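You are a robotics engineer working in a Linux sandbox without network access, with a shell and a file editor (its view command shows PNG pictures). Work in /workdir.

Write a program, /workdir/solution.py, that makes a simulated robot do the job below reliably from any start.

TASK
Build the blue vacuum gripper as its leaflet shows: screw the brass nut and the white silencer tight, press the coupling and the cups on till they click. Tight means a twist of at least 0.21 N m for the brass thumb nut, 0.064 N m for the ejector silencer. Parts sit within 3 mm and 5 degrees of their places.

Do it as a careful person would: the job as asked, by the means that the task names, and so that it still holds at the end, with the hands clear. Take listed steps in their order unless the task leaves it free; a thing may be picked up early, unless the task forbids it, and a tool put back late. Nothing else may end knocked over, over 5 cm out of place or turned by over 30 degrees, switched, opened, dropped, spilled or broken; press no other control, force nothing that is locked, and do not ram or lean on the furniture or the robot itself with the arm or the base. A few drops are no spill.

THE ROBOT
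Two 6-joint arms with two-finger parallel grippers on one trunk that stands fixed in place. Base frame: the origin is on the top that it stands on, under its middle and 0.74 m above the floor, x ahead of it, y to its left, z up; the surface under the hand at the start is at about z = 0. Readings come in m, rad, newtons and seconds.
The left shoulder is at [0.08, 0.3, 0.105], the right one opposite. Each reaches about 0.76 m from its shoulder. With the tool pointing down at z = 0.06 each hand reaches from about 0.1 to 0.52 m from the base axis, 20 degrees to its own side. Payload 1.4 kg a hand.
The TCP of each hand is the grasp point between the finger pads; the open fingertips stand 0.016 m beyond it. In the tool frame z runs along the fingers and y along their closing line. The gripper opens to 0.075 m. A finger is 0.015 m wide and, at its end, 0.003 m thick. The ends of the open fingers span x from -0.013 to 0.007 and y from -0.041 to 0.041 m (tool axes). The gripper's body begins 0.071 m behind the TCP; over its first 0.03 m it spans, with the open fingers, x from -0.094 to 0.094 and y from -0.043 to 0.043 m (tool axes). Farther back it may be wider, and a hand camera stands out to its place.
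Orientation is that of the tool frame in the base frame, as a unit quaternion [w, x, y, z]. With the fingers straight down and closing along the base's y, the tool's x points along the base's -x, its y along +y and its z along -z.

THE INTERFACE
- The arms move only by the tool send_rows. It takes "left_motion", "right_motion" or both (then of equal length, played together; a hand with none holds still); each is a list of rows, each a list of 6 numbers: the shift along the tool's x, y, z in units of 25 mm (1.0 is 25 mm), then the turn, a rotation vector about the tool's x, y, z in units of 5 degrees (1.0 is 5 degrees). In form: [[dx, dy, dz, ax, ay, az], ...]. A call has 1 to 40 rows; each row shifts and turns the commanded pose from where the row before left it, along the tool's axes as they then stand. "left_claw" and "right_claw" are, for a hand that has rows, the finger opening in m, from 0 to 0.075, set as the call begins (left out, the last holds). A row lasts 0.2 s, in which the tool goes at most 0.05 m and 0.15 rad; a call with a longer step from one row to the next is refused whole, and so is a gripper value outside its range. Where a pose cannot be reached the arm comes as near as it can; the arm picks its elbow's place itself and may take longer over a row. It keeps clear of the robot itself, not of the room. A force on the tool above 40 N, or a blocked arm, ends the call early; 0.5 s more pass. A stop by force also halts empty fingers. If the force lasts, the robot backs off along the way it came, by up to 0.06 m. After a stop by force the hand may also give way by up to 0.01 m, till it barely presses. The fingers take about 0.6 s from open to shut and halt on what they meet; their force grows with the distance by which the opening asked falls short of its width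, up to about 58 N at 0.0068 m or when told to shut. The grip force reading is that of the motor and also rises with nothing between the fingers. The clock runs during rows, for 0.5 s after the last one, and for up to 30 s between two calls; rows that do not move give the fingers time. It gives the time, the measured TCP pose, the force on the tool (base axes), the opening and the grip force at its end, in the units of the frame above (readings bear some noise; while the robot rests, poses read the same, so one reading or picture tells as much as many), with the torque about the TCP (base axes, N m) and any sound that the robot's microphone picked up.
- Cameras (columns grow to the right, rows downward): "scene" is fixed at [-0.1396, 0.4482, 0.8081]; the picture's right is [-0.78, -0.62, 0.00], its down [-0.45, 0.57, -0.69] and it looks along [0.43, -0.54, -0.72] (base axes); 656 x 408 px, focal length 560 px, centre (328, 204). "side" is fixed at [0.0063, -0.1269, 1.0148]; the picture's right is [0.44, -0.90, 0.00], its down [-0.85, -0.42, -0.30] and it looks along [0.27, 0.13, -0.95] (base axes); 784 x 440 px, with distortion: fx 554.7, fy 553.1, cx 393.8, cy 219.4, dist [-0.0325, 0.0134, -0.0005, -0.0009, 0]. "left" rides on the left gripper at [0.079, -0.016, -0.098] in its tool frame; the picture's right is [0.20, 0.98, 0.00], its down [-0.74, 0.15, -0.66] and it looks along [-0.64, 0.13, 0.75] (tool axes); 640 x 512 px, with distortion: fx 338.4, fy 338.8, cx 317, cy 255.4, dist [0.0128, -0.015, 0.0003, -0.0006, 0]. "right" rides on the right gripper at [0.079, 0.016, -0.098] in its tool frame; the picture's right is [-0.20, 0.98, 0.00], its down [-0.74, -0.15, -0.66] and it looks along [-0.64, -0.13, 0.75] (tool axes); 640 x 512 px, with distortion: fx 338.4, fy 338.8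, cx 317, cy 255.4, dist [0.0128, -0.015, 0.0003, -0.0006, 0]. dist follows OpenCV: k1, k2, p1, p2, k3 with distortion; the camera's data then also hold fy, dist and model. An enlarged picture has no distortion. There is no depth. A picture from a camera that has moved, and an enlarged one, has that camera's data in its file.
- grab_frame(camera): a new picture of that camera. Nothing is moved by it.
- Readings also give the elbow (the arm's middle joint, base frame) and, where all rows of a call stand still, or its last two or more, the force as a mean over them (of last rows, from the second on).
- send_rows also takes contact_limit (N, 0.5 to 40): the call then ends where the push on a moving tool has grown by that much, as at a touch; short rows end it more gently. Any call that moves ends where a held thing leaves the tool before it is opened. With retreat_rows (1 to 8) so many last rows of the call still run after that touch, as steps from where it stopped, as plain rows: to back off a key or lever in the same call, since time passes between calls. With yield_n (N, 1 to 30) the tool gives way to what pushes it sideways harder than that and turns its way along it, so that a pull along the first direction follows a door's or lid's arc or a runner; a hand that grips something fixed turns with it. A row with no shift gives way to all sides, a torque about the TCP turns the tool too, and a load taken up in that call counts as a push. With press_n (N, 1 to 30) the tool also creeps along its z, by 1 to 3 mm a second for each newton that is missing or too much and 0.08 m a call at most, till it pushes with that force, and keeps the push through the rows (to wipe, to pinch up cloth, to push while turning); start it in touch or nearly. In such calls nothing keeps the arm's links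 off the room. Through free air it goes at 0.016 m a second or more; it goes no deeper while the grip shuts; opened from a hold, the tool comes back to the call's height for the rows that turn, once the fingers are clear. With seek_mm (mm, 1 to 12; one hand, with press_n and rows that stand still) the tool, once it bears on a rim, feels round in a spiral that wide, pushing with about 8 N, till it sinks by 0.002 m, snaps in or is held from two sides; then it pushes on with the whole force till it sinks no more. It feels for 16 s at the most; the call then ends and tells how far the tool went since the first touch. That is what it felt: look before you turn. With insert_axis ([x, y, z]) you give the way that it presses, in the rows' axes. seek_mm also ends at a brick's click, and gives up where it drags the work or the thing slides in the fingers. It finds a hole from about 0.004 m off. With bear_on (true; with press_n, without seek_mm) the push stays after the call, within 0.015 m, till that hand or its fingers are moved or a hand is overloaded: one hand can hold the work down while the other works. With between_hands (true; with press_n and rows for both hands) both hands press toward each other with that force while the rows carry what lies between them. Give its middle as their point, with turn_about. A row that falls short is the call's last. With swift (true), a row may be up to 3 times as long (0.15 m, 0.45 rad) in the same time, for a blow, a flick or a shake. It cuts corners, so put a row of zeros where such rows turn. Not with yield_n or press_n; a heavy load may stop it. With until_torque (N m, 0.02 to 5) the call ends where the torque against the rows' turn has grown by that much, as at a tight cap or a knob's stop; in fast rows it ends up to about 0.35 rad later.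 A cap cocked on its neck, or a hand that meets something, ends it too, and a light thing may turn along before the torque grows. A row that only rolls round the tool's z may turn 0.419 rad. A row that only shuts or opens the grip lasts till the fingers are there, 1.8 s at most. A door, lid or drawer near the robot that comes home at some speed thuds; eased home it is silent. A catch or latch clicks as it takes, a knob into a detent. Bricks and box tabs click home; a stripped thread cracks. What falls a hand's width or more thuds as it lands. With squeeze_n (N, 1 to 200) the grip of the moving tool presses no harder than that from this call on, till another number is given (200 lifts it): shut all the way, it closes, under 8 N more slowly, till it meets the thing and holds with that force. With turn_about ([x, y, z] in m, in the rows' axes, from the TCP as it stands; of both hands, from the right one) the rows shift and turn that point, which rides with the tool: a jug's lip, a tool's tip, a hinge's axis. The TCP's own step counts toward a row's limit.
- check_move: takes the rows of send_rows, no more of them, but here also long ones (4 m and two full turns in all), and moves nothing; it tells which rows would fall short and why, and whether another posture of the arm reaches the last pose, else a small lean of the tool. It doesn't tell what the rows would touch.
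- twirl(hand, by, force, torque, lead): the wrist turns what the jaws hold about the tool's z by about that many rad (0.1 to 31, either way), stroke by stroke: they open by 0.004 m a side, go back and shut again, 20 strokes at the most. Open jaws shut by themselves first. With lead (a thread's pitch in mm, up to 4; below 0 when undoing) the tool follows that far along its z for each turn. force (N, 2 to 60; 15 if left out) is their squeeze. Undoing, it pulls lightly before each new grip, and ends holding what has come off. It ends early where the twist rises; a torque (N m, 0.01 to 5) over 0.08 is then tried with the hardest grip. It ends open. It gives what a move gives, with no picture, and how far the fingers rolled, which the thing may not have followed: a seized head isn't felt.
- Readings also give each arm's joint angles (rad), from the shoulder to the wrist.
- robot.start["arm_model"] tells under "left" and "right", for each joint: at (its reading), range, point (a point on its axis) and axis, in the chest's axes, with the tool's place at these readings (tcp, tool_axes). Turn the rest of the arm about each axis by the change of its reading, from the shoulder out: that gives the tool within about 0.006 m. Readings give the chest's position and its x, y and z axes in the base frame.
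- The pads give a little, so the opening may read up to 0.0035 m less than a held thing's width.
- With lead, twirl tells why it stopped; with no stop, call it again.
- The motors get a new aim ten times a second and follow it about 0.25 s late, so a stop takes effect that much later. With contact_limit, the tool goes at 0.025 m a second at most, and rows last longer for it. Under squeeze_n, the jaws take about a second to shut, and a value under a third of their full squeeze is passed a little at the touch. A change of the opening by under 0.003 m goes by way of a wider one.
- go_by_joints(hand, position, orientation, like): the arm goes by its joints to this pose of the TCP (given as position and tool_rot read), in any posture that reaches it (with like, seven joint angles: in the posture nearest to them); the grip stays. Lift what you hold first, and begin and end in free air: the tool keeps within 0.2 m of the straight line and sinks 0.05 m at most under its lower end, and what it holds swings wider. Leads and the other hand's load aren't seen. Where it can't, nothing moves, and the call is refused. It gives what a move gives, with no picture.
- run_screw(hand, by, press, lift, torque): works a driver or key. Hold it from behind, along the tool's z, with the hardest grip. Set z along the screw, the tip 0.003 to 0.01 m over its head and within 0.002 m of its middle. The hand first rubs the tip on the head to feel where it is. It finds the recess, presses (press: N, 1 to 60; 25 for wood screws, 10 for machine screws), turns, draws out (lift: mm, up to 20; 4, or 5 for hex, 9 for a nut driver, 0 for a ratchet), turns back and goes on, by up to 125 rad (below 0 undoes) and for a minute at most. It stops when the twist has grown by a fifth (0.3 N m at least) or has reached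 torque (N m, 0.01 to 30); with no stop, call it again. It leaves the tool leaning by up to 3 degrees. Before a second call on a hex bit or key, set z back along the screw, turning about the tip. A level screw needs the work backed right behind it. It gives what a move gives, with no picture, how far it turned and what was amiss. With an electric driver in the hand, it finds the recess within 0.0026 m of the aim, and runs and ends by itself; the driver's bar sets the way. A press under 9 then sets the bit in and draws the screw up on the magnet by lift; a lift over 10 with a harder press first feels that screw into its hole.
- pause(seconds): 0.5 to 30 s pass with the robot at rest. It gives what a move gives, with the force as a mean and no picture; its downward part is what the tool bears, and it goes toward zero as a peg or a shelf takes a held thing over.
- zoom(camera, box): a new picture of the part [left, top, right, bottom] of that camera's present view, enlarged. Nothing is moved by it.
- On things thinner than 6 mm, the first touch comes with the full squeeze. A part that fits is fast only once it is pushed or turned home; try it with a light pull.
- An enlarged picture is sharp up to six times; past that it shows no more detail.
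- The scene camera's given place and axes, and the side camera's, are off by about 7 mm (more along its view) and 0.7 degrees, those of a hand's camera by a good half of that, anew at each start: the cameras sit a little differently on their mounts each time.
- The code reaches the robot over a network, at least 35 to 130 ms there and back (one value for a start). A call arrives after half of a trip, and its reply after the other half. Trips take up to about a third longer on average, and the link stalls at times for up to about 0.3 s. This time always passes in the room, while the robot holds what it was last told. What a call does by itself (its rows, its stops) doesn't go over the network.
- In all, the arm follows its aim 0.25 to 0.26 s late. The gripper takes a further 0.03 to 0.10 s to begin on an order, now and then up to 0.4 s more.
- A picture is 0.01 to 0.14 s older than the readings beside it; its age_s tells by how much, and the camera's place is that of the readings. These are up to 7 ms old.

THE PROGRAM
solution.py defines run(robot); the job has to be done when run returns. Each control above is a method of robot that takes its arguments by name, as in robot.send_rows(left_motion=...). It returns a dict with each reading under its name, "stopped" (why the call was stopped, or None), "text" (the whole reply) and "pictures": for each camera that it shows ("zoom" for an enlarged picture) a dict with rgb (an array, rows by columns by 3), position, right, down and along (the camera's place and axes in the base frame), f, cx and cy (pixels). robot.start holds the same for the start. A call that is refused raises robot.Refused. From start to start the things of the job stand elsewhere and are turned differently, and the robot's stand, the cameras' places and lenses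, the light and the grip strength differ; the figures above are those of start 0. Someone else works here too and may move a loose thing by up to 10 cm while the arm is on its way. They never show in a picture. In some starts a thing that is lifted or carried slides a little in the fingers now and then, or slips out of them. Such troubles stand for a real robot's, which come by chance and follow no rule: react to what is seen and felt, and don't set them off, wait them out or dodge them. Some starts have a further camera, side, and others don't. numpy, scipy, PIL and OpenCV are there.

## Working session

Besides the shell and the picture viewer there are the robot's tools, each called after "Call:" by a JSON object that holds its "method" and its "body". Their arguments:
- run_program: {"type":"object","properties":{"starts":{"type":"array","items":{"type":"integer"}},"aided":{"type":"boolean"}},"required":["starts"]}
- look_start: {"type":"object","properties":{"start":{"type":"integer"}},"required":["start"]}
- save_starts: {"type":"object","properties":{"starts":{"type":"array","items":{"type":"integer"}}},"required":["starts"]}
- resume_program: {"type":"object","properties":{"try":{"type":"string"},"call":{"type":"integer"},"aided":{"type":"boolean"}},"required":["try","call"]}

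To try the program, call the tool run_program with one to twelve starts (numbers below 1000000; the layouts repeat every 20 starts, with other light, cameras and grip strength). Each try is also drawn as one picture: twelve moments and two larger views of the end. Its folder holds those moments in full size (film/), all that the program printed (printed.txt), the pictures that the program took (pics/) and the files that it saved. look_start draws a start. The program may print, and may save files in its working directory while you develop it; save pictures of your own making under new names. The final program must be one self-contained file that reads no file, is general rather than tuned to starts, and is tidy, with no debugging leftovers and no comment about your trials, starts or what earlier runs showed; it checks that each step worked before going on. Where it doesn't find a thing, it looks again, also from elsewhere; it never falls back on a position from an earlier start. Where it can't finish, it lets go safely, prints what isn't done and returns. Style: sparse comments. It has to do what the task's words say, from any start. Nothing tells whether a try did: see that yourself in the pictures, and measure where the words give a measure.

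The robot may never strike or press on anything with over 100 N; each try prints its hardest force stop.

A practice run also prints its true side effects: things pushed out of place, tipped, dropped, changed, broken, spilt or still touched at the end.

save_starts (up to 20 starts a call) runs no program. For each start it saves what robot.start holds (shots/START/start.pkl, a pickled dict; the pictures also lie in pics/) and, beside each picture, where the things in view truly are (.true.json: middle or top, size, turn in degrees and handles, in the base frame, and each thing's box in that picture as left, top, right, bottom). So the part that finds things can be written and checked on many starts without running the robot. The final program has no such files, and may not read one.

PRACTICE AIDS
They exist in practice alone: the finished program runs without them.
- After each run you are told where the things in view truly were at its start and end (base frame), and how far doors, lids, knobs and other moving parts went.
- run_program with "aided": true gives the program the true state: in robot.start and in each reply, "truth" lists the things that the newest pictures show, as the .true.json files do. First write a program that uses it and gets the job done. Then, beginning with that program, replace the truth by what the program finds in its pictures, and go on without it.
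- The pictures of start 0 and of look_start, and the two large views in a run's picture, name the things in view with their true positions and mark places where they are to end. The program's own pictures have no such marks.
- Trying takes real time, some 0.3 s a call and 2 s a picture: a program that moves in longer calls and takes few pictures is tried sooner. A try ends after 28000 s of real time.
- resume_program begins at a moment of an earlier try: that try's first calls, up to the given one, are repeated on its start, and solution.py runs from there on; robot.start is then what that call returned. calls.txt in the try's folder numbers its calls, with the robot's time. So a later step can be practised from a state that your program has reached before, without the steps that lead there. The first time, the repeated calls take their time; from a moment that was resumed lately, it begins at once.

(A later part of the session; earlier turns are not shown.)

```bash
cd /workdir && sed -n 1,330p dev/p5_job.py
```

```text
# ---------------------------------------------------------------- the parts

class Kind:
    """How a part is handled; lengths are given in mm, angles in degrees."""

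    def __init__(self, seats, grip, width, entry, caught, tilt=32, topple=20, clicks=False, twist=0.0, rough=1,
                 wobble=0.5):
        self.seats = frame(np.array(seats) * MM)  # where its foot ends up on the body
        self.grip, self.width = grip * MM, width * MM  # the height on it where the pads close, and its width there
        self.opening = min(self.width + 14 * MM, WIDEST)
        self.entry = entry * MM  # how far over its seat it first meets its mate
        self.caught = caught * MM  # lower than this, it has found its way in
        self.tilt = tilt * DEG  # how far the hand may lean at the seat
        self.topple = topple * DEG  # how far it may lean when let go on the mat
        self.clicks, self.twist = clicks, twist
        self.rough = rough * MM  # how closely its edges can be fitted
        self.wobble = wobble * DEG  # how far it may lean toward a pad
        self.hold = frame(PAD) @ spun(np.pi, SIDEWAYS) @ frame(-UP * self.grip)  # in an upright hand


PART = {
    'stem': Kind([(x, y, -12) for x, y in SOCKETS], 30, 12, 12, 8.5, tilt=70, topple=5),
    'plate': Kind([(0, 0, 5)], 8.5, 56, 30, 15, topple=0),
    'nut': Kind([(0, 0, 14)], 12, 29.4, 11, 10, tilt=4, twist=0.21, rough=2.5),
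    'silencer': Kind([(0, -PORT_Y, 3)], 19, 17.2, 8, 6.2, tilt=4, twist=0.064),
    'coupling': Kind([(0, PORT_Y, 3)], 13, 17, 10, 8.9, clicks=True),
    'cup': Kind([(x, y, 27) for x, y in SOCKETS], 19, 26, 8, 5, clicks=True, wobble=3),
}
HOVER = 7 * MM
LEAD = 1.25 * MM / (2 * np.pi)
TILTS = np.array([0, 10, 20, -10, 30, -20, 37, -30, -37, -43, 43]) * DEG
PECKS = np.array([(0, 0), (0, 0), (1.2, 0), (-1.2, 0), (0, 1.2), (0, -1.2), (2.4, 0), (-2.4, 0)]) * MM


def endwise(hold):
    return abs(hold[1, 2]) > 0.7


def girth(name, hold):
    """How far apart the pads are on a part that is held so."""
    return SHAPES[name].height if endwise(hold) else PART[name].width


def centred(name, hold):
    """The pose in the hand that the closing pads leave a part in."""
    if endwise(hold):
        return shifted(hold, -apply(hold, SHAPES[name].centre) * SIDEWAYS)
    if name == 'plate':
        turn = swing(hold[:3, 0], SIDEWAYS * np.sign(hold[1, 0])) @ hold[:3, :3]
    else:
        axis = unit(hold[:3, 2] * [1, 0, 1])
        turn = np.c_[cross(SIDEWAYS, axis), SIDEWAYS, axis]
    return frame(apply(hold, UP * PART[name].grip) * [1, 0, 1], turn) @ frame(-UP * PART[name].grip)


def on_mat(name, poses, place):
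    """The poses shifted so that the part touches the mat with its middle over the place."""
    middle, low = apply(poses, SHAPES[name].centre), apply(poses, SHAPES[name].corners)[..., 2].min(-1)
    return shifted(poses, (place - middle) * [1, 1, 0] - np.multiply.outer(low, UP))


@dataclass
class Plan:
    cost: float
    arm: Arm
    grasp: np.ndarray
    rise: float
    opening: float
    hold: np.ndarray
    release: np.ndarray = None  # where the part is let go on the mat, if it can't go straight to a seat
    rest: np.ndarray = None  # and how it then lies


class Planner(Bench):
    """Chooses arms, grips and ways of setting parts down."""

    def __init__(self, robot):
        super().__init__(robot)
        self.setbacks = 0
        self.dice = np.random.default_rng(0)

    def rate(self, arm, tools, rise, opening, but=None):
        """The cost of working at each tool pose, coming from that far above; setbacks shuffle the costs."""
        cost = np.full(len(tools), np.inf)
        q = arm.joints_for(shifted(tools[:, None], np.outer([0, 0.5, 1], UP) * rise), margin=0.04)
        ok = np.flatnonzero(reachable(q).all(1))
        if len(ok):
            gap = arm.gaps(q[ok], self.obstacles(arm, but), opening).min(1)
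            spare = np.minimum(q[ok] - arm.limits[:, 0], arm.limits[:, 1] - q[ok]).min((1, 2))
            cost[ok] = np.where(gap > 1.5 * MM, 12 * MM / gap.clip(MM, 14 * MM) + 0.15 * q[ok, 0, 5] ** 2
                                + 0.1 / spare.clip(0.04, 0.2), np.inf)
        return cost + (np.pi - lean(tools)) / (20 * DEG) + self.dice.uniform(0, self.setbacks, len(tools))

    def grasps(self, thing, by_ends=False):
        """The ways of taking a part where it lies, those with an upright hand first."""
        kind, axis = PART[thing.name], thing.pose[:3, 2]
        point, opening = apply(thing.pose, UP * kind.grip), kind.opening
        if thing.name == 'plate':
            yaws = heading(thing.pose) + np.array([-90, 90]) * DEG
        elif attitude(thing.pose) == 1:
            yaws = np.arctan2(axis[1], axis[0]) + np.array([0, np.pi])
        else:
            yaws = np.arange(-180, 180, 15) * DEG
        if by_ends:
            point, opening, yaws = thing.middle, thing.shape.height + 16 * MM, yaws + np.pi / 2
        ground = max(apply(thing.pose, thing.shape.corners)[:, 2].min(), 0)
        for tilt in TILTS:
            tools = hand_pose(point, yaws, tilt) @ frame(-PAD)
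            tips = apply(tools[0], finger_section(0))[:, 2].min()
            tools = shifted(tools, UP * max(ground + 1.5 * MM - tips, 0))
            rise = thing.top + 10 * MM - tips
            for arm in self.arms:
                cost = self.rate(arm, tools, rise, opening, thing)
                for k in np.argsort(cost)[:2 if len(yaws) == 2 else 1]:
                    if np.isfinite(cost[k]):
                        hold = centred(thing.name, inverse(tools[k]) @ thing.pose)
                        yield Plan(cost[k], arm, tools[k], rise, opening, hold)

    def free_seats(self, name):
        taken = [thing.pose for thing in self.fitted if thing.name == name]
        return [seat for seat in PART[name].seats if all(flat_distance(seat, pose) > 10 * MM for pose in taken)]

    def stroke(self, arm, name, hold):
        """The cost and the spins of the longest free clockwise turn of a part on its thread."""
        kind, spins = PART[name], -np.arange(0, 720, 8) * DEG
        tools = self.body @ kind.seats[0] @ spun(spins[:45]) @ inverse(hold)
        cost = np.tile(self.rate(arm, tools, kind.entry + HOVER, kind.opening), 2)
        options = [(cost[k:k + count].mean() + 40 / count, spins[k:k + count])
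                   for k in range(45) for count in range(9, 27, 2)]
        return min(options, key=lambda option: option[0])

    def placing(self, arm, name, hold, seats=None):
        """The cost of fitting a part that is held so, and its pose on the body for that."""
        kind = PART[name]
        if np.pi - lean(hold) > kind.tilt:
            return np.inf, None
        if kind.twist:
            cost, spins = self.stroke(arm, name, hold)
            return cost, kind.seats[0] @ spun(spins[0])
        spins = spun(np.arange(0, 360, 180 if name == 'plate' else 15) * DEG)
        seats = np.concatenate([seat @ spins for seat in seats or self.free_seats(name)])
        cost = self.rate(arm, self.body @ seats @ inverse(hold), kind.entry + HOVER, kind.width + 8 * MM)
        return cost.min(), seats[cost.argmin()]

    def direct(self, thing):
        """The best plan that takes a part straight to a seat, or None."""
        best = None
        for plan in self.grasps(thing):
            if best is not None and best.cost < 3.5 + (np.pi - lean(plan.grasp)) / (10 * DEG):
                break
            plan.cost += self.placing(plan.arm, thing.name, plan.hold)[0]
            if plan.cost < (np.inf if best is None else best.cost):
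                best = plan
        return best

    def spots(self, thing, near):
        """Free places on the mat for a part, well apart, the nearest first."""
        need, chosen = thing.shape.reach + 20 * MM, []
        free = self.room(self.places, [other for other in self.loose if other is not thing]) > need
        places = self.places[free]
        unsure = (norm(places[:, None] - self.places) < need) @ self.doubt.clip(0, 1)
        for place in places[np.argsort(norm(places - near) + 0.05 * unsure)]:
            if all(norm(place - other) > 0.055 for other in chosen):
                chosen.append(place)
        return chosen[:14]

    def landings(self, thing, plan, place, wanted):
        """The ways of setting a part down at a place in one of the wanted attitudes, the cheapest first."""
        kind = PART[thing.name]
        leans = np.unique(lean(RESTS[thing.name]).round(3))
        rests, slack, yaws = grid(np.unique(np.r_[leans, -leans]), np.unique(np.linspace(-1, 1, 5) * kind.topple),
                                  np.arange(0, 360, 15) * DEG)
        release, rest = (on_mat(thing.name, spun(yaws) @ spun(a, SIDEWAYS), place) for a in (rests + slack, rests))
        tools = release @ inverse(plan.hold)
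        ok = np.flatnonzero(np.isin(attitude(rest), wanted) & (lean(tools) > 125 * DEG))
        if not len(ok):
            return []
        opening = girth(thing.name, plan.hold) + 9 * MM
        cost = self.rate(plan.arm, tools[ok], 15 * MM, opening, thing) + np.abs(slack[ok]) / (5 * DEG)
        return [replace(plan, cost=plan.cost + cost[k], release=release[ok[k]], rest=rest[ok[k]])
                for k in np.argsort(cost) if np.isfinite(cost[k])]

    def relays(self, thing, wanted):
        """For each free spot, the ways of moving a part there, the cheapest first."""
        plans = list(self.grasps(thing))
        if wanted == attitude(thing.pose):
            if wanted == 1 and not plans:
                plans = self.grasps(thing, by_ends=True)
            plans = sorted(plans, key=lambda plan: plan.cost)[:3]
        for place in self.spots(thing, self.body[:3, 3] - [0.11, 0, 0]) if plans else []:
            yield sorted((way for plan in plans for way in self.landings(thing, plan, place, wanted)),
                         key=lambda way: way.cost)

    def righting(self, thing):
        """A plan that brings a fallen part a quarter turn nearer to upright, or None."""
        if attitude(thing.pose):
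            return next((ways[0] for ways in self.relays(thing, attitude(thing.pose) - 1) if ways), None)

    def shifting(self, thing):
        """A plan that moves a part to where more can be done with it, or None."""
        index, tries = self.loose.index(thing), 0
        try:
            for ways in self.relays(thing, attitude(thing.pose)):
                for way in ways[:24:4] if attitude(thing.pose) == 1 else ways[:1]:
                    moved = self.loose[index] = thing.at(way.rest)
                    if self.direct(moved) or self.righting(moved):
                        return way
                    self.loose[index], tries = thing, tries + 1
                if tries > 16:
                    return None
        finally:
            self.loose[index] = thing

    def choose(self, name):
        """The next part of that kind to take, and the plan for it."""
        things = [thing for thing in self.loose if thing.name == name]
        things.sort(key=lambda thing: (attitude(thing.pose), flat_distance(thing.pose, self.body)))
        for method in (self.direct, self.righting, self.shifting):
            for thing in things:
                plan = method(thing)
                if plan is not None:
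                    note('PLAN', name, method.__name__, thing.middle, plan.arm.side, round(plan.cost, 1), 'tilt', round(180 - lean(plan.grasp) / DEG), None if plan.rest is None else plan.rest[:3, 3])  #D
                    return thing, plan
        for thing in things:
            self.loose.remove(thing)
            self.suspect(thing.middle, 0.04)
        raise Trouble(f'no hand can take the {name}')


# ---------------------------------------------------------------- the job

class Job(Planner):

    # -- taking a part

    def refine(self, arm, thing):
        """Fits a resting part in an enlarged picture; false if it isn't there."""
        view = arm.look(thing.middle, 2 * thing.shape.reach + 0.025)
        others = arm.fingers() + [other for other in self.fixtures() + self.loose if other is not thing]
        round_, rough = thing.name != 'plate' and attitude(thing.pose) != 1, PART[thing.name].rough
        spread = (5 * MM, 5 * MM, 2 * MM, 0.7 * DEG, 0.7 * DEG, 1e-4 if round_ else 8 * DEG)
        centre, fits = frame(thing.shape.centre), []
        for turn in (0, np.pi) if thing.name != 'plate' else (0,):
            guess = thing.at(thing.pose @ centre @ spun(turn, SIDEWAYS) @ inverse(centre))
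            fit = fit_pose([view], [guess], others, 7 * MM, spread, max(rough, (1.5 if round_ else 3) * MM))
            fits.append(fit_pose([view], [thing.at(fit.pose)], others, 0, spread, rough))
        fit = fits[-1] if fits[-1].support > fits[0].support + 0.1 else fits[0]
        show(view, 'part', [thing.at(fit.pose)], others, f'{fit.support:.2f}')  #D
        note('part', thing.name, [round(f.support, 2) for f in fits], fit.count, fit.pose[:3, 3], difference(fit.pose, thing.pose) * 1e3)  #D
        if fit.support > 0.5:
            thing.pose, thing.score = fit.pose, 4.0
        return fit.support > 0.5

    def pick(self, thing, plan):
        arm, before = plan.arm, thing.pose
        self.travel(arm, arm.joints_for(shifted(plan.grasp, UP * plan.rise)), plan.opening)
        found = self.refine(arm, thing)
        thing.score = 4.0 * found
        self.observe(arm)
        if not found and not (thing in self.loose and thing.score and self.refine(arm, thing)):
            self.loose = [other for other in self.loose if other is not thing]
            self.suspect(thing.middle, 0.1)
            raise Trouble(f'the {thing.name} is not where it was seen')
        grasp = thing.pose @ inverse(before) @ plan.grasp
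        if norm(difference(grasp, plan.grasp)[3:]) > 15 * DEG or not np.isfinite(
                self.rate(arm, grasp[None], plan.rise, plan.opening - 2 * MM, thing)[0]):
            raise Trouble(f'the {thing.name} needs another grip')
        arm.settle(shifted(grasp, UP * plan.rise), 3 * MM, 1)
        arm.move(shifted(grasp, UP * 2 * MM))
        arm.settle(grasp, 1.5 * MM)
        note('in tool', difference(inverse(arm.tool()) @ thing.pose, inverse(grasp) @ thing.pose) * 1e3)  #D
        arm.shut(28)
        arm.held = thing.at(centred(thing.name, inverse(arm.tool()) @ thing.pose))
        self.loose = [other for other in self.loose if other is not thing]
        if not self.holds(arm):
            arm.open(plan.opening)
            self.suspect(thing.middle, 0.06)
            arm.lift(plan.rise)
            raise Trouble(f'the fingers missed the {thing.name}')
        arm.lift(0.02)
        self.see_held(arm, arm.look(apply(arm.tool(), arm.held.middle), 2 * thing.shape.reach + 0.02))

    def holds(self, arm):
        return arm.held is not None and -8 * MM < arm.width - girth(arm.held.name, arm.held.pose) < 2.5 * MM

    def see_held(self, arm, view):
        """Fits the held part in a picture, in the tool frame; it may have slid or turned between the pads."""
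        if not self.holds(arm):
            raise Trouble(f'the {arm.held.name} slipped out')
        world, view.pose = view.pose, inverse(arm.tool()) @ view.pose
        kind, fingers = PART[arm.held.name], arm.fingers(frame())
        rough = max(kind.rough, 1.2 * MM)
        spread = (1.5 * MM, 0.15 * MM + kind.wobble * kind.grip, 1.5 * MM, kind.wobble, 3 * DEG, kind.wobble)
        fits = [fit_pose([view], [arm.held], fingers, 0, spread, rough)]
        if fits[0].support < 0.55:
            step = 0.8 * MM * view.scale(arm.held.middle)
            signal = cv2.GaussianBlur(view.signal, (0, 0), 0.6 * step)
            slides = zip(*grid(np.arange(-4, 5, 2) * MM, np.arange(-4, 11, 2) * MM, np.arange(-24, 25, 8) * DEG))
            guesses = [arm.held.at(frame(PAD + [x, 0, z]) @ spun(turn, SIDEWAYS) @ frame(-PAD) @ arm.held.pose)
                       for x, z, turn in slides]
            for guess in sorted(guesses, key=lambda guess: -edge_worth(view, signal, guess, fingers, step))[:4]:
                guess = guess.at(fit_pose([view], [guess], fingers, 0, spread, 2.5 * MM).pose)
                fits.append(fit_pose([view], [guess], fingers, 0, spread, rough))
        fit = max(fits, key=lambda fit: fit.support + 0.1 * (fit is fits[0]))
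        show(view, 'held', [arm.held.at(fit.pose)], fingers, f'{fit.support:.2f}')  #D
        note('held', arm.held.name, [round(f.support, 2) for f in fits], fit.count, fit.pose[:3, 3], difference(fit.pose, arm.held.pose) * 1e3, 'axis', fit.pose[:2, 2] * 1e3)  #D
        view.pose = world
        if fit.support > 0.4:
            arm.held = arm.held.at(fit.pose)

    # -- setting a part down

    def release(self, arm, rise=0.03):
        arm.ease([arm.tool()] * 4, (1.5, 0.5), touching=True)
        arm.open(max(arm.width, girth(arm.held.name, arm.held.pose)) + 10 * MM)
        arm.lift(rise)

    def set_down(self, arm, plan):
        self.travel(arm, arm.joints_for(shifted(plan.release @ inverse(arm.held.pose), UP * 15 * MM)))
        self.see_held(arm, arm.look(apply(arm.tool(), arm.held.middle), 2 * arm.held.shape.reach + 0.02))
        thing, goal = arm.held.at(plan.rest), plan.release @ inverse(arm.held.pose)
        arm.ease(steps(arm.tool(), goal, 7) + [goal] * 4, (1.8, 0.6), np.linspace(0, 1.5, 11), touching=True)
        thing.pose, thing.score = shifted(thing.pose, self.miss(arm, goal) * [1, 1, 0]), 0.5
        self.loose.append(thing)
        self.release(arm, thing.top + 5 * MM)

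    def put_away(self, arm):
        """Sets the held part down at the nearest free spot, upright if possible."""
```

```bash
cd /workdir && sed -n 331,640p dev/p5_job.py
```

```text
        plan = Plan(0, arm, None, 0, 0, arm.held.pose)
        for wanted in (0, (1, 2)):
            for place in self.spots(arm.held, arm.tool()[:3, 3]):
                ways = self.landings(arm.held, plan, place, wanted)
                if ways:
                    return self.set_down(arm, ways[0])
        raise Trouble(f'there is no place for the {arm.held.name}')

    # -- fitting a part

    def miss(self, arm, goal):
        """Where the held part's foot is, from where that tool pose would put it."""
        return apply(arm.tool() - goal, arm.held.pose[:3, 3])

    def sight_seat(self, arm, seat):
        """Looks at the held part and the body together; gives the tool pose that seats the part."""
        name = arm.held.name
        view = arm.look() if name == 'plate' else arm.look(apply(self.body @ seat, UP * PART[name].entry), 0.115)
        self.see_held(arm, view)
        target = self.body @ seat
        if self.sight_body(arm, view, [arm.held.at(arm.tool() @ arm.held.pose)]) is not None:
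            arm.calibrate(self.body)
            seen = arm.camera() @ arm.sightings[-1][1] @ seat
            note('seen-nominal', (seen - target)[:3, 3])  #D
            target = shifted(target, (seen - target)[:3, 3] / 2)
        note('align', name, difference(arm.tool() @ arm.held.pose, target) * 1e3)  #D
        return target @ inverse(arm.held.pose)

    def engage(self, arm, goal, pecks):
        """Sets the held part down lightly, here and there around its mate, until it sinks in."""
        kind = PART[arm.held.name]
        level, ahead = kind.entry, unit(cross(goal[:3, 1], UP))
        for a, b in pecks:
            offset = a * ahead + b * cross(UP, ahead)
            for _ in range(4):
                over, under = (shifted(goal, offset + UP * z) for z in (level + 3 * MM, max(level - 9 * MM, 0)))
                arm.ease(steps(arm.tool(), over, 2) + [over] * 2 + steps(over, under, 6) + [under] * 2, (2.0, 0.9),
                         touching=True)
                miss = self.miss(arm, goal)
                note('peck', arm.held.name, offset, 'miss', miss, 'F', arm.force * 1.0, arm.heard)  #D
                if miss[2] < kind.caught and norm(miss[:2]) < 2.5 * MM:
                    return True
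                if miss[2] > level - 4 * MM:
                    break
                level = miss[2]
            arm.correct(0.6 * (miss - offset) * [1, 1, 0])
        return False

    def press(self, arm, goal):
        """Pushes the part that has found its way in, harder and harder, until it is home."""
        kind = PART[arm.held.name]
        count = int(max(self.miss(arm, goal)[2], 0) / (3 * MM)) + 1
        path = steps(arm.tool(), goal, count) + [goal] * 3
        for force in (6, 11, 15, 19, 24, 29) if kind.clicks else (3, 6, 9):
            arm.ease(path, (1.6, 0.7), np.linspace(force - 3, force, len(path)), touching=True)
            path, miss = [goal] * 4, self.miss(arm, goal)
            note('press', force, miss, 'F', arm.force * 1.0, arm.heard)  #D
            if miss[2] < 2 * MM and (not kind.clicks or 'snap' in arm.heard or 'click' in arm.heard):
                return True
            if norm(miss[:2]) > 3 * MM or force > 10 and miss[2] > kind.caught - 1.8 * MM:
                return False
        return False

    def seat_of(self, thing):
        return frame([*thing.pose[:2, 3], PART[thing.name].seats[0, 2, 3]], thing.pose[:3, :3])

    def height(self):
        return self.started.pose[2, 3] - self.seat_of(self.started)[2, 3]

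    def set_height(self, height):
        self.started.pose = shifted(self.seat_of(self.started), UP * max(height, 0))

    def inspect(self, arm):
        """Looks how high the started part stands over its seat; gives how sure that is."""
        thing, kind = self.started, PART[self.started.name]
        view = arm.look(apply(self.body, thing.middle), 0.16 if thing.name == 'plate' else 0.11)
        seen = self.sight_body(arm, view, placed([thing], self.body))
        if seen is not None:
            arm.calibrate(self.body)
        spread, fits = (0.6 * MM, 0.6 * MM, 5 * MM, 1.5 * DEG, 1.5 * DEG, DEG), []
        for body in (self.body,) if seen is None else (seen, self.body):
            others = arm.fingers() + placed(BODY[:1] + self.fitted, body)
            for rise in np.array([0, 2, -2, 4.5]) * MM:
                guess = thing.at(body @ shifted(thing.pose, UP * rise))
                fit = fit_pose([view], [guess], others, 0, spread, max(kind.rough, 1.5 * MM))
                fits.append((fit.support + 0.1 * (rise == 0), fit, (inverse(body @ self.seat_of(thing)) @ fit.pose)[2, 3]))
            if fits[0][1].support > 0.65:
                break
        _, fit, height = max(fits, key=lambda result: result[0])
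        show(view, 'fitted', [thing.at(fit.pose)], others, f'{fit.support:.2f}')  #D
        note('INSPECT', thing.name, np.array([f[1].support for f in fits]), fit.count, 'height', height * 1e3, 'was', self.height() * 1e3)  #D
        if fit.support > 0.45:
            self.set_height(height)
        return fit.support

    def verify(self, arm):
        """Makes sure that the started part is still on its mate."""
        thing, support = self.started, self.inspect(arm)
        if support < 0.45:
            arm.lift(0.012, opening=WIDEST, wait=2)
            support = max(support, self.inspect(arm))
        if support < 0.3:
            self.started = None
            self.suspect(self.body[:3, 3], 0.15)
            raise Trouble(f'the {thing.name} did not stay in its place')
        if self.height() > PART[thing.name].caught + 1.5 * MM:
            self.abandon(f'the {thing.name} has not gone in')

    def abandon(self, reason):
        """Counts the started part as loose again."""
        self.loose += placed([self.started], self.body)
        self.started = None
        raise Trouble(reason)

    def accept(self):
        if self.height() > 2.5 * MM:
            raise Trouble(f'the {self.started.name} is not home')
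        self.set_height(0)
        self.fitted.append(self.started)
        self.started, self.setbacks = None, 0

    def fit(self, arm):
        name, kind = arm.held.name, PART[arm.held.name]
        cost, seat = self.placing(arm, name, arm.held.pose)
        if not np.isfinite(cost):
            raise Trouble(f'the {name} cannot be fitted as it is held')
        over = shifted(self.body @ seat @ inverse(arm.held.pose), UP * (kind.entry + HOVER))
        self.travel(arm, arm.joints_for(over))
        goal, arm.heard = self.sight_seat(arm, seat), ''
        for pecks in (PECKS[:4], PECKS, PECKS[::-1]):
            over = shifted(goal, UP * (kind.entry + 4 * MM))
            arm.ease(steps(arm.tool(), over, 4) + [over] * 5)
            goal = self.sight_seat(arm, seat)
            if self.engage(arm, goal, pecks) and (kind.twist or self.press(arm, goal)):
                self.started = arm.held.at(shifted(seat, UP * max(self.miss(arm, goal)[2], 0)))
                return self.finish(arm)
        arm.lift(kind.entry + HOVER)
        raise Trouble(f'the {name} would not go into its place')

    def finish(self, arm):
        if PART[self.started.name].twist:
            self.screw(arm)
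            arm.lift(0.03)
        else:
            self.release(arm)
        self.verify(arm)
        self.accept()

    def resume(self):
        """Takes hold of the started part anew and brings it home."""
        thing, kind = self.started, PART[self.started.name]
        options = [(*self.placing(arm, thing.name, kind.hold, [self.seat_of(thing)]), arm) for arm in self.arms]
        cost, seat, arm = min(options, key=lambda option: option[0])
        if not np.isfinite(cost):
            raise Trouble(f'no hand can get at the {thing.name}')
        thing.pose, goal = shifted(seat, UP * self.height()), self.body @ seat @ inverse(kind.hold)
        self.travel(arm, arm.joints_for(shifted(goal, UP * (kind.entry + HOVER))), kind.opening)
        self.verify(arm)
        arm.move(shifted(goal, UP * self.height()), opening=kind.opening)
        arm.settle(shifted(goal, UP * self.height()), 1.5 * MM)
        arm.held = thing.at(kind.hold)
        if not kind.twist:
            arm.shut(28)
            if not self.holds(arm) or not self.press(arm, goal):
                raise Trouble(f'the {thing.name} would not go home')
        self.finish(arm)

    # -- screwing

    def turn(self, arm, hold, spins, pitch=0.0, **options):
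        """Turns the hand about the started part, sinking with it by that much for each rad."""
        heights = np.maximum(self.height() + (spins - spins[0]) * pitch, 0)
        seats = self.seat_of(self.started) @ frame(np.outer(heights, UP)) @ spun(spins)
        self.set_height(heights[-1])
        arm.follow(arm.path(self.body @ seats[1:] @ inverse(hold), near=False), wait=1, **options)

    def wind(self, arm, spins, push, need):
        """Makes one stroke, in short steps near the seat; true once the twist has twice been what is needed."""
        done, firm = 0, 0
        while done < len(spins) - 1 and firm < 2:
            count = max(int((self.height() - 1.5 * MM) / LEAD / -spins[1]), 2 if firm else 4)
            self.turn(arm, arm.held.pose, spins[done:done + count + 1], LEAD, push=push, touching=True)
            done, firm = done + count, firm + (arm.twist() > need)
            note('wind', done, 'h', self.height() * 1e3, 'twist', arm.twist(), 'of', need, 'M', arm.moment * 1e3, 'F', arm.force * 10, 'e', (arm.aim - arm.motor) * 1e3, 'w', arm.width * 1e3, arm.reply[arm.side + '_finger_force'], arm.heard)  #D
            if not self.holds(arm):
                return False
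        return firm == 2

    def screw(self, arm):
        """Screws the started part down, with a grip that slips at a twist well over the one it needs."""
        name, kind = self.started.name, PART[self.started.name]
        spins = -np.arange(25) * 8 * DEG
        tools = self.body @ self.seat_of(self.started) @ spun(spins) @ inverse(arm.held.pose)
        free = np.isfinite(self.rate(arm, tools, kind.entry, kind.opening))
        spins = spins[:max(np.argmin(np.r_[free, False]) - 1, 0) // 2 * 2 + 1]
        if len(spins) < 7:
            raise Trouble(f'there is no room to turn the {name}')
        note('span', spins[-1] / DEG, 'height', self.height() * 1e3)  #D
        squeeze, margin, start = 7.5 * kind.twist / kind.width, 1.6, self.height()
        for stroke in range(int(1.5 * kind.entry / LEAD / -spins[-1])):
            arm.shut(squeeze)
            if not self.holds(arm):
                raise Trouble(f'the fingers missed the {name}')
            seated, tight = self.height() < 0.1 * MM, False
            try:
                tight = self.wind(arm, spins, 2.0 * (self.height() > start - 1.5 * MM), margin * kind.twist + 0.02)
            except Trouble as trouble:
                note('SLIP', trouble)  #D
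                if 'left the tool' not in str(trouble):
                    raise
            arm.open(kind.opening)
            if tight:
                return
            if seated:
                squeeze, margin = min(1.2 * squeeze, 2 * 7.5 * kind.twist / kind.width), max(margin - 0.1, 1.15)
            here = np.argmin(norm(difference(tools[:len(spins)], arm.tool())[:, 3:]))
            self.turn(arm, kind.hold, np.r_[spins[here], spins[:here:2][::-1], 0], swift=True)
            if stroke % 2 == 0 or self.height() < 1.5 * MM:
                self.inspect(arm)
            if -spins[-1] * stroke * LEAD > 2.5 * MM and self.height() > max(start - 1 * MM, 3 * MM):
                self.abandon(f'the thread of the {name} does not take')
            arm.held = self.started.at(kind.hold)
        raise Trouble(f'the {name} would not come tight')

    # -- the whole

    def missing(self, name):
        return len(self.free_seats(name)) - sum(thing.name == name for thing in self.loose)

    def advance(self, name):
        """Fits one part of that kind, or moves it to where it can be fitted from."""
        mark(self, name)  #D
        if self.started:
            return self.resume()
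        if not self.survey(lambda: self.missing(name) <= 0, 0.3) and self.missing(name) == len(self.free_seats(name)):
            self.doubt[:], self.setbacks = 1, self.setbacks + 1
            raise Trouble(f'the {name} was not found')
        thing, plan = self.choose(name)
        self.pick(thing, plan)
        if plan.release is None:
            self.fit(plan.arm)
        else:
            self.set_down(plan.arm, plan)

    def recover(self):
        """Leaves both hands empty."""
        for arm in self.arms:
            if self.started and arm.held:
                self.release(arm)
            elif self.holds(arm):
                self.put_away(arm)
            elif arm.held is not None:
                self.suspect(arm.tool()[:3, 3] * [1, 1, 0], 0.1)
                arm.open(PART[arm.held.name].opening)

    def complete(self, name):
        reason = 'it was moved about in vain'
        for _ in range(10 + 4 * len(PART[name].seats)):
            try:
                self.recover()
                self.advance(name)
            except Trouble as trouble:
                note('TROUBLE', trouble)  #D
                reason, self.setbacks = trouble, self.setbacks + 0.5
            if not self.free_seats(name):
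                return
            if self.setbacks > 4:
                break
        raise Trouble(reason)

    def build(self):
        self.start()
        self.survey(lambda: all(self.missing(name) <= 0 for name in PART), 2.0)
        for name in PART:
            self.complete(name)

    def leave(self):
        for step in (self.recover, self.recover, *[lambda arm=arm: self.park(arm) for arm in self.arms]):
            try:
                step()
            except Trouble as trouble:
                print(f'While clearing up: {trouble}.')


def run(robot):
    job = Job(robot)
    try:
        job.build()
    except Trouble as trouble:
        print(f'Stopped: {trouble}.')
    job.leave()
    left = [f'{len(job.free_seats(name))} x {name}' for name in PART if job.free_seats(name)]
    print('Not fitted: ' + ', '.join(left) + '.' if left else 'The gripper is built.')
```

```bash
cd /workdir && cat dev/p1_geom.py
```

```text
"""Builds the four-cup vacuum gripper: stems, clamp plate, nut, silencer, coupling, cups."""
from dataclasses import dataclass, replace

import cv2
import numpy as np
from scipy.spatial import ConvexHull
from scipy.spatial.transform import Rotation

MM = 1e-3
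DEG = np.pi / 180
UP = np.array([0.0, 0.0, 1.0])
SIDEWAYS = np.array([0.0, 1.0, 0.0])


class Trouble(Exception):
    """A step did not work and may be tried again."""


# ---------------------------------------------------------------- frames (most take stacks too)

SKEW = np.cross(np.eye(3), np.eye(3)[:, None]).reshape(3, 9)


def norm(vector):
    return np.sqrt(np.square(vector).sum(-1))


def unit(vector):
    return vector / np.maximum(norm(vector), 1e-12)[..., None]


def skew(vector):
    return (vector @ SKEW).reshape(np.shape(vector)[:-1] + (3, 3))


def cross(a, b):
    return (skew(a) @ np.asarray(b)[..., None])[..., 0]


def rot(vector):
    angle = np.maximum(norm(vector), 1e-9)[..., None, None]
    k = skew(vector) / angle
    return np.eye(3) + np.sin(angle) * k + (1 - np.cos(angle)) * k @ k


def rotvec(turn):
    sine = turn.reshape(turn.shape[:-2] + (9,)) @ SKEW.T / 2
    size = np.maximum(norm(sine), 1e-12)
    return sine * (np.arctan2(size, (np.trace(turn, axis1=-2, axis2=-1) - 1) / 2) / size)[..., None]


def squared(axes):
    """The turn nearest to three rounded axes."""
    u, _, v = np.linalg.svd(np.array(axes).T)
    return u @ v


def swing(a, b):
    """The shortest turn that takes direction a to direction b."""
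    axis = cross(a, b)
    return rot(unit(axis) * np.arctan2(norm(axis), np.dot(a, b)))


def frame(position=(0, 0, 0), turn=np.eye(3)):
    pose = np.zeros(np.broadcast_shapes(np.shape(position)[:-1], turn.shape[:-2]) + (4, 4))
    pose[..., :3, :3], pose[..., :3, 3], pose[..., 3, 3] = turn, position, 1
    return pose


def spun(angle, axis=UP):
    return frame(turn=rot(np.multiply.outer(angle, axis)))


def inverse(pose):
    turn = pose[..., :3, :3].swapaxes(-1, -2)
    return frame(-(turn @ pose[..., :3, 3:])[..., 0], turn)


def apply(pose, points):
    points = np.asarray(points, float)
    origin = pose[..., None, :3, 3] if pose.ndim > 2 and points.ndim > 1 else pose[..., :3, 3]
    return points @ pose[..., :3, :3].swapaxes(-1, -2) + origin


def nudged(pose, step):
    """The pose shifted by step[:3] and turned about its origin by step[3:], in base axes."""
    return frame(pose[..., :3, 3] + step[..., :3], rot(step[..., 3:]) @ pose[..., :3, :3])


def shifted(pose, shift):
    return frame(pose[..., :3, 3] + shift, pose[..., :3, :3])


def difference(pose, origin):
    turn = pose[..., :3, :3] @ origin[..., :3, :3].swapaxes(-1, -2)
    return np.concatenate([pose[..., :3, 3] - origin[..., :3, 3], rotvec(turn)], -1)


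def steps(start, goal, count):
    way = difference(goal, start)
    return list(nudged(start, np.linspace(way / count, way, count)))


def lean(pose):
    return np.arccos(np.clip(pose[..., 2, 2], -1, 1))


def attitude(pose):
    """0 for upright, 1 for lying, 2 for upside down."""
    return np.digitize(lean(pose), [40 * DEG, 140 * DEG])


def heading(pose):
    return np.arctan2(pose[..., 1, 0], pose[..., 0, 0])


def flat_distance(a, b):
    return norm(a[..., :2, 3] - b[..., :2, 3])


def hand_pose(position, yaw, tilt=0.0):
    """Fingers down, the camera looking along yaw; a positive tilt points the fingers that way too."""
    return frame(position) @ spun(yaw) @ spun(np.pi - tilt, SIDEWAYS)


def grid(*ranges):
    return [values.ravel() for values in np.meshgrid(*ranges, indexing='ij')]


# ---------------------------------------------------------------- shapes

def line_edge(a, b, spacing=3 * MM):
    """An edge is rows of point and tangent."""
    count = max(2, int(norm(b - a) / spacing))
    share = (np.arange(count)[:, None] + 0.5) / count
    return np.c_[a + share * (b - a), np.tile(unit(b - a), (count, 1))]


def circle_edge(centre, radius, count=0):
    count = count or int(np.clip(radius / MM * 4, 12, 48))
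    a = np.arange(count) * 2 * np.pi / count
    return np.c_[centre + radius * np.c_[np.cos(a), np.sin(a), 0 * a], -np.sin(a), np.cos(a), 0 * a]


class Block:
    """A convex solid."""

    def __init__(self, corners, edges=None, colour=None):
        self.corners = np.array(corners, float)
        self.planes = np.unique(ConvexHull(self.corners).equations.round(9), axis=0)
        self.centre = self.corners.mean(0)
        self.reach = norm(self.corners - self.centre).max()
        self.height = self.corners[:, 2].max()
        self.lines = edges
        self.pieces = [(self.corners, colour)]

    def gap(self, points):
        return (points @ self.planes[:, :3].T + self.planes[:, 3]).max(-1)

    def contains(self, points):
        return self.gap(points) < -0.2 * MM

    def edges(self, eye):
        return self.lines

    def rests(self):
        return spun(np.arange(0, 180, 10) * DEG)


def box(x, y, z, holes=(), colour=None):
    """A box from ranges in mm, with the outline of its top and of the holes (x, y, radius) in it."""
    ring = np.array([(x[0], y[0], z[1]), (x[1], y[0], z[1]), (x[1], y[1], z[1]), (x[0], y[1], z[1])]) * MM
    edges = [line_edge(ring[i - 1], ring[i]) for i in range(4)]
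    edges += [circle_edge(np.array([a, b, z[1]]) * MM, r * MM) for a, b, r in holes]
    return Block(np.r_[ring, ring - UP * (z[1] - z[0]) * MM], np.vstack(edges), colour)


class Lathe:
    """A solid of revolution: its profile is (radius, height) in mm, from the foot up."""

    def __init__(self, profile, rims=(), marks=(), colours=((np.inf, None),)):
        self.radii, self.heights = np.array(profile, float).T * MM
        self.radius, self.height = self.radii.max(), self.heights[-1]
        self.centre = UP * self.height / 2
        self.reach = np.hypot(self.radius, self.height / 2)
        rings = [(self.radii[i], self.heights[i]) for i in rims] + [(r * MM, z * MM) for r, z in marks]
        self.rings = [circle_edge(UP * z, r) for r, z in rings]
        self.steps = np.flatnonzero(np.diff(self.heights) > 0)
        self.pieces = []
        for i in self.steps:
            ends = [circle_edge(UP * self.heights[k], self.radii[k], 20)[:, :3] for k in (i, i + 1)]
            colour = next(name for top, name in colours if self.heights[i] < top * MM - 1e-6)
            self.pieces.append((np.vstack(ends), colour))
        self.corners = np.vstack([points for points, _ in self.pieces])

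    def gap(self, points):
        i, z = self.steps, points[..., 2:]
        out = norm(points[..., :2])[..., None] - np.maximum(self.radii[i], self.radii[i + 1])
        over = np.maximum(self.heights[i] - z, z - self.heights[i + 1])
        return (np.hypot(np.maximum(out, 0), np.maximum(over, 0)) + np.minimum(np.maximum(out, over), 0)).min(-1)

    def contains(self, points):
        z = points[..., 2]
        inside = norm(points[..., :2]) < np.interp(z, self.heights, self.radii) - 0.1 * MM
        return inside & (z > self.heights[0] + 0.1 * MM) & (z < self.height - 0.1 * MM)

    def edges(self, eye):
        found = list(self.rings)
        for i in np.flatnonzero(np.diff(self.heights) > 1.9 * MM):
            (r0, r1), (z0, z1) = self.radii[i:i + 2], self.heights[i:i + 2]
            cosine = (r0 + (r1 - r0) / (z1 - z0) * (eye[2] - z0)) / max(np.hypot(*eye[:2]), 1e-6)
            if abs(cosine) < 0.95:
                for angle in np.arctan2(eye[1], eye[0]) + np.arccos(cosine) * np.array([1, -1]):
                    out = np.array([np.cos(angle), np.sin(angle), 0])
                    found.append(line_edge(out * r0 + UP * z0, out * r1 + UP * z1, MM))
        return np.vstack(found)

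    def rests(self):
        """The poses in which it can lie with its middle over the origin, the upright one first."""
        section = np.r_[np.c_[self.radii, self.heights], np.c_[-self.radii, self.heights]] - self.centre[1:]
        hull, poses = ConvexHull(section), []
        for ends, (out, along, offset) in sorted(zip(hull.simplices, hull.equations), key=lambda side: side[1][1]):
            span = section[ends] @ [-along, out]
            if out > -1e-6 and span.min() < 0 < span.max() and np.ptp(span) > 7 * MM:
                pose = frame(-offset * UP) @ spun(np.arctan2(out, -along), SIDEWAYS) @ frame(-self.centre)
                poses += list(spun(np.arange(0, 360, 15 if out > 0.1 else 360) * DEG) @ pose)
        return np.array(poses)


class Balls:
    def __init__(self, centres, radii):
        self.centres, self.radii = centres, radii
        self.centre = centres.mean(0)
        self.reach = (norm(centres - self.centre) + radii).max()
        shell = unit(np.array(grid(*[(-1, 0, 1)] * 3)).T)
        self.pieces = [(centre + 1.05 * radius * shell, None) for centre, radius in zip(centres, radii)]

    def gap(self, points):
        return (norm(points[..., None, :] - self.centres) - self.radii).min(-1)


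@dataclass(eq=False)
class Thing:
    name: str
    shape: object
    pose: np.ndarray
    score: float = 0.0

    @property
    def middle(self):
        return apply(self.pose, self.shape.centre)

    @property
    def top(self):
        return apply(self.pose, self.shape.corners)[:, 2].max()

    def at(self, pose):
        return Thing(self.name, self.shape, pose, self.score)


def clearance(points, radii, things, floor=0.0, most=30 * MM):
    """For each set of balls, the least gap to the things or to a floor."""
    gaps = np.minimum(points[..., 2] - radii - floor, most)
    for thing in things:
        near = norm(points - thing.middle) < thing.shape.reach + radii + most
        if near.any():
            gap = thing.shape.gap(apply(inverse(thing.pose), points[near])) - np.broadcast_to(radii, near.shape)[near]
            gaps[near] = np.minimum(gaps[near], gap)
    return gaps.min(-1)


SOCKETS = [(x, y) for x in (17, -17) for y in (45, -45)]
PORT_Y = 86
BODY_TOP = 44 * MM

SHAPES = {
    'stem': Lathe([(4, 0), (5, 1), (5, 12), (9, 12), (9, 17), (6, 17), (6, 35.5), (4.8, 39), (3.5, 39), (3.5, 46),
                   (2.5, 47)], rims=(1, 3, 4, 7), marks=[(1.5, 47)], colours=[(99, 'brass')]),
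    'plate': box((-28, 28), (-58, 58), (0, 9), [(x, y, 6.5) for x, y in SOCKETS] + [(0, 0, 4.5)], 'pale'),
    'nut': Lathe([(8, 0), (8, 4.5), (14.4, 4.5), (14.4, 15)], rims=(0, 2, 3), marks=[(4.5, 15), (4.5, 0)],
                 colours=[(99, 'brass')]),
    'coupling': Lathe([(8.1, 0), (8.45, 0.4), (8.45, 19.3), (6, 19.3), (6, 20.3), (7.5, 20.3), (7.5, 23.3), (7, 23.9)],
                      rims=(1, 2, 5, 6), marks=[(2.95, 23.9), (4.25, 0)], colours=[(20, 'dark'), (99, 'blue')]),
    'silencer': Lathe([(9, 0), (9, 9.5), (8.6, 9.5), (8.6, 27), (7.1, 29)], rims=(0, 2, 3, 4),
                      colours=[(9.5, 'dark'), (99, 'pale')]),
    'cup': Lathe([(9, 0), (9, 10), (12.5, 14), (12.5, 15), (9, 19), (13, 23), (13, 24)], rims=(0, 2, 5, 6),
                 colours=[(99, 'orange')]),
    'rack': box((-40, 40), (-40, 40), (0, 18), colour='pale'),
}
RESTS = {name: shape.rests() for name, shape in SHAPES.items()}

# The body and what stands around it, in the frame of the middle of the body's top.
BODY = [
    Thing('body', box((-33, 33), (-100, 100), (-18, 0), [(x, y, 5.4) for x, y in SOCKETS]), frame()),
    Thing('stud', Lathe([(3.9, 0), (3.9, 23.5), (3, 25)], rims=(2,)), frame()),
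    Thing('nipple', Lathe([(9, 0), (9, 1.5), (8, 3), (4, 3), (4, 11.5), (2.7, 13)], marks=[(1.9, 13)]),
          frame([0, PORT_Y * MM, 0])),
    Thing('port', Lathe([(9, 0), (9, 1.5), (8, 3), (3.9, 3), (3.9, 9), (3, 11)], rims=(5,)),
          frame([0, -PORT_Y * MM, 0])),
]
STAND = [Thing('stand', box(*ranges), frame())
         for ranges in (((-51, 51), (-70, 70), (-44, -33)), ((-28, 28), (-28, 28), (-33, -18)))]
NEIGHBOURS = [Thing('neighbour', box(*ranges), frame())
              for ranges in (((-250, 190), (345, 900), (-44, 10)), ((-500, -30), (-900, -372), (-44, 35)))]
LEAFLETS = [(176, -233, 187), (-38, -870, -425), (180, 420, 860)]  # foot and ends; each may stand to one side
TAPES = np.array([-323, 311]) * MM
POLE = Thing('pole', Lathe([(50, 0), (50, 40), (42, 40), (42, 85), (24, 85), (24, 900)]), frame())
```

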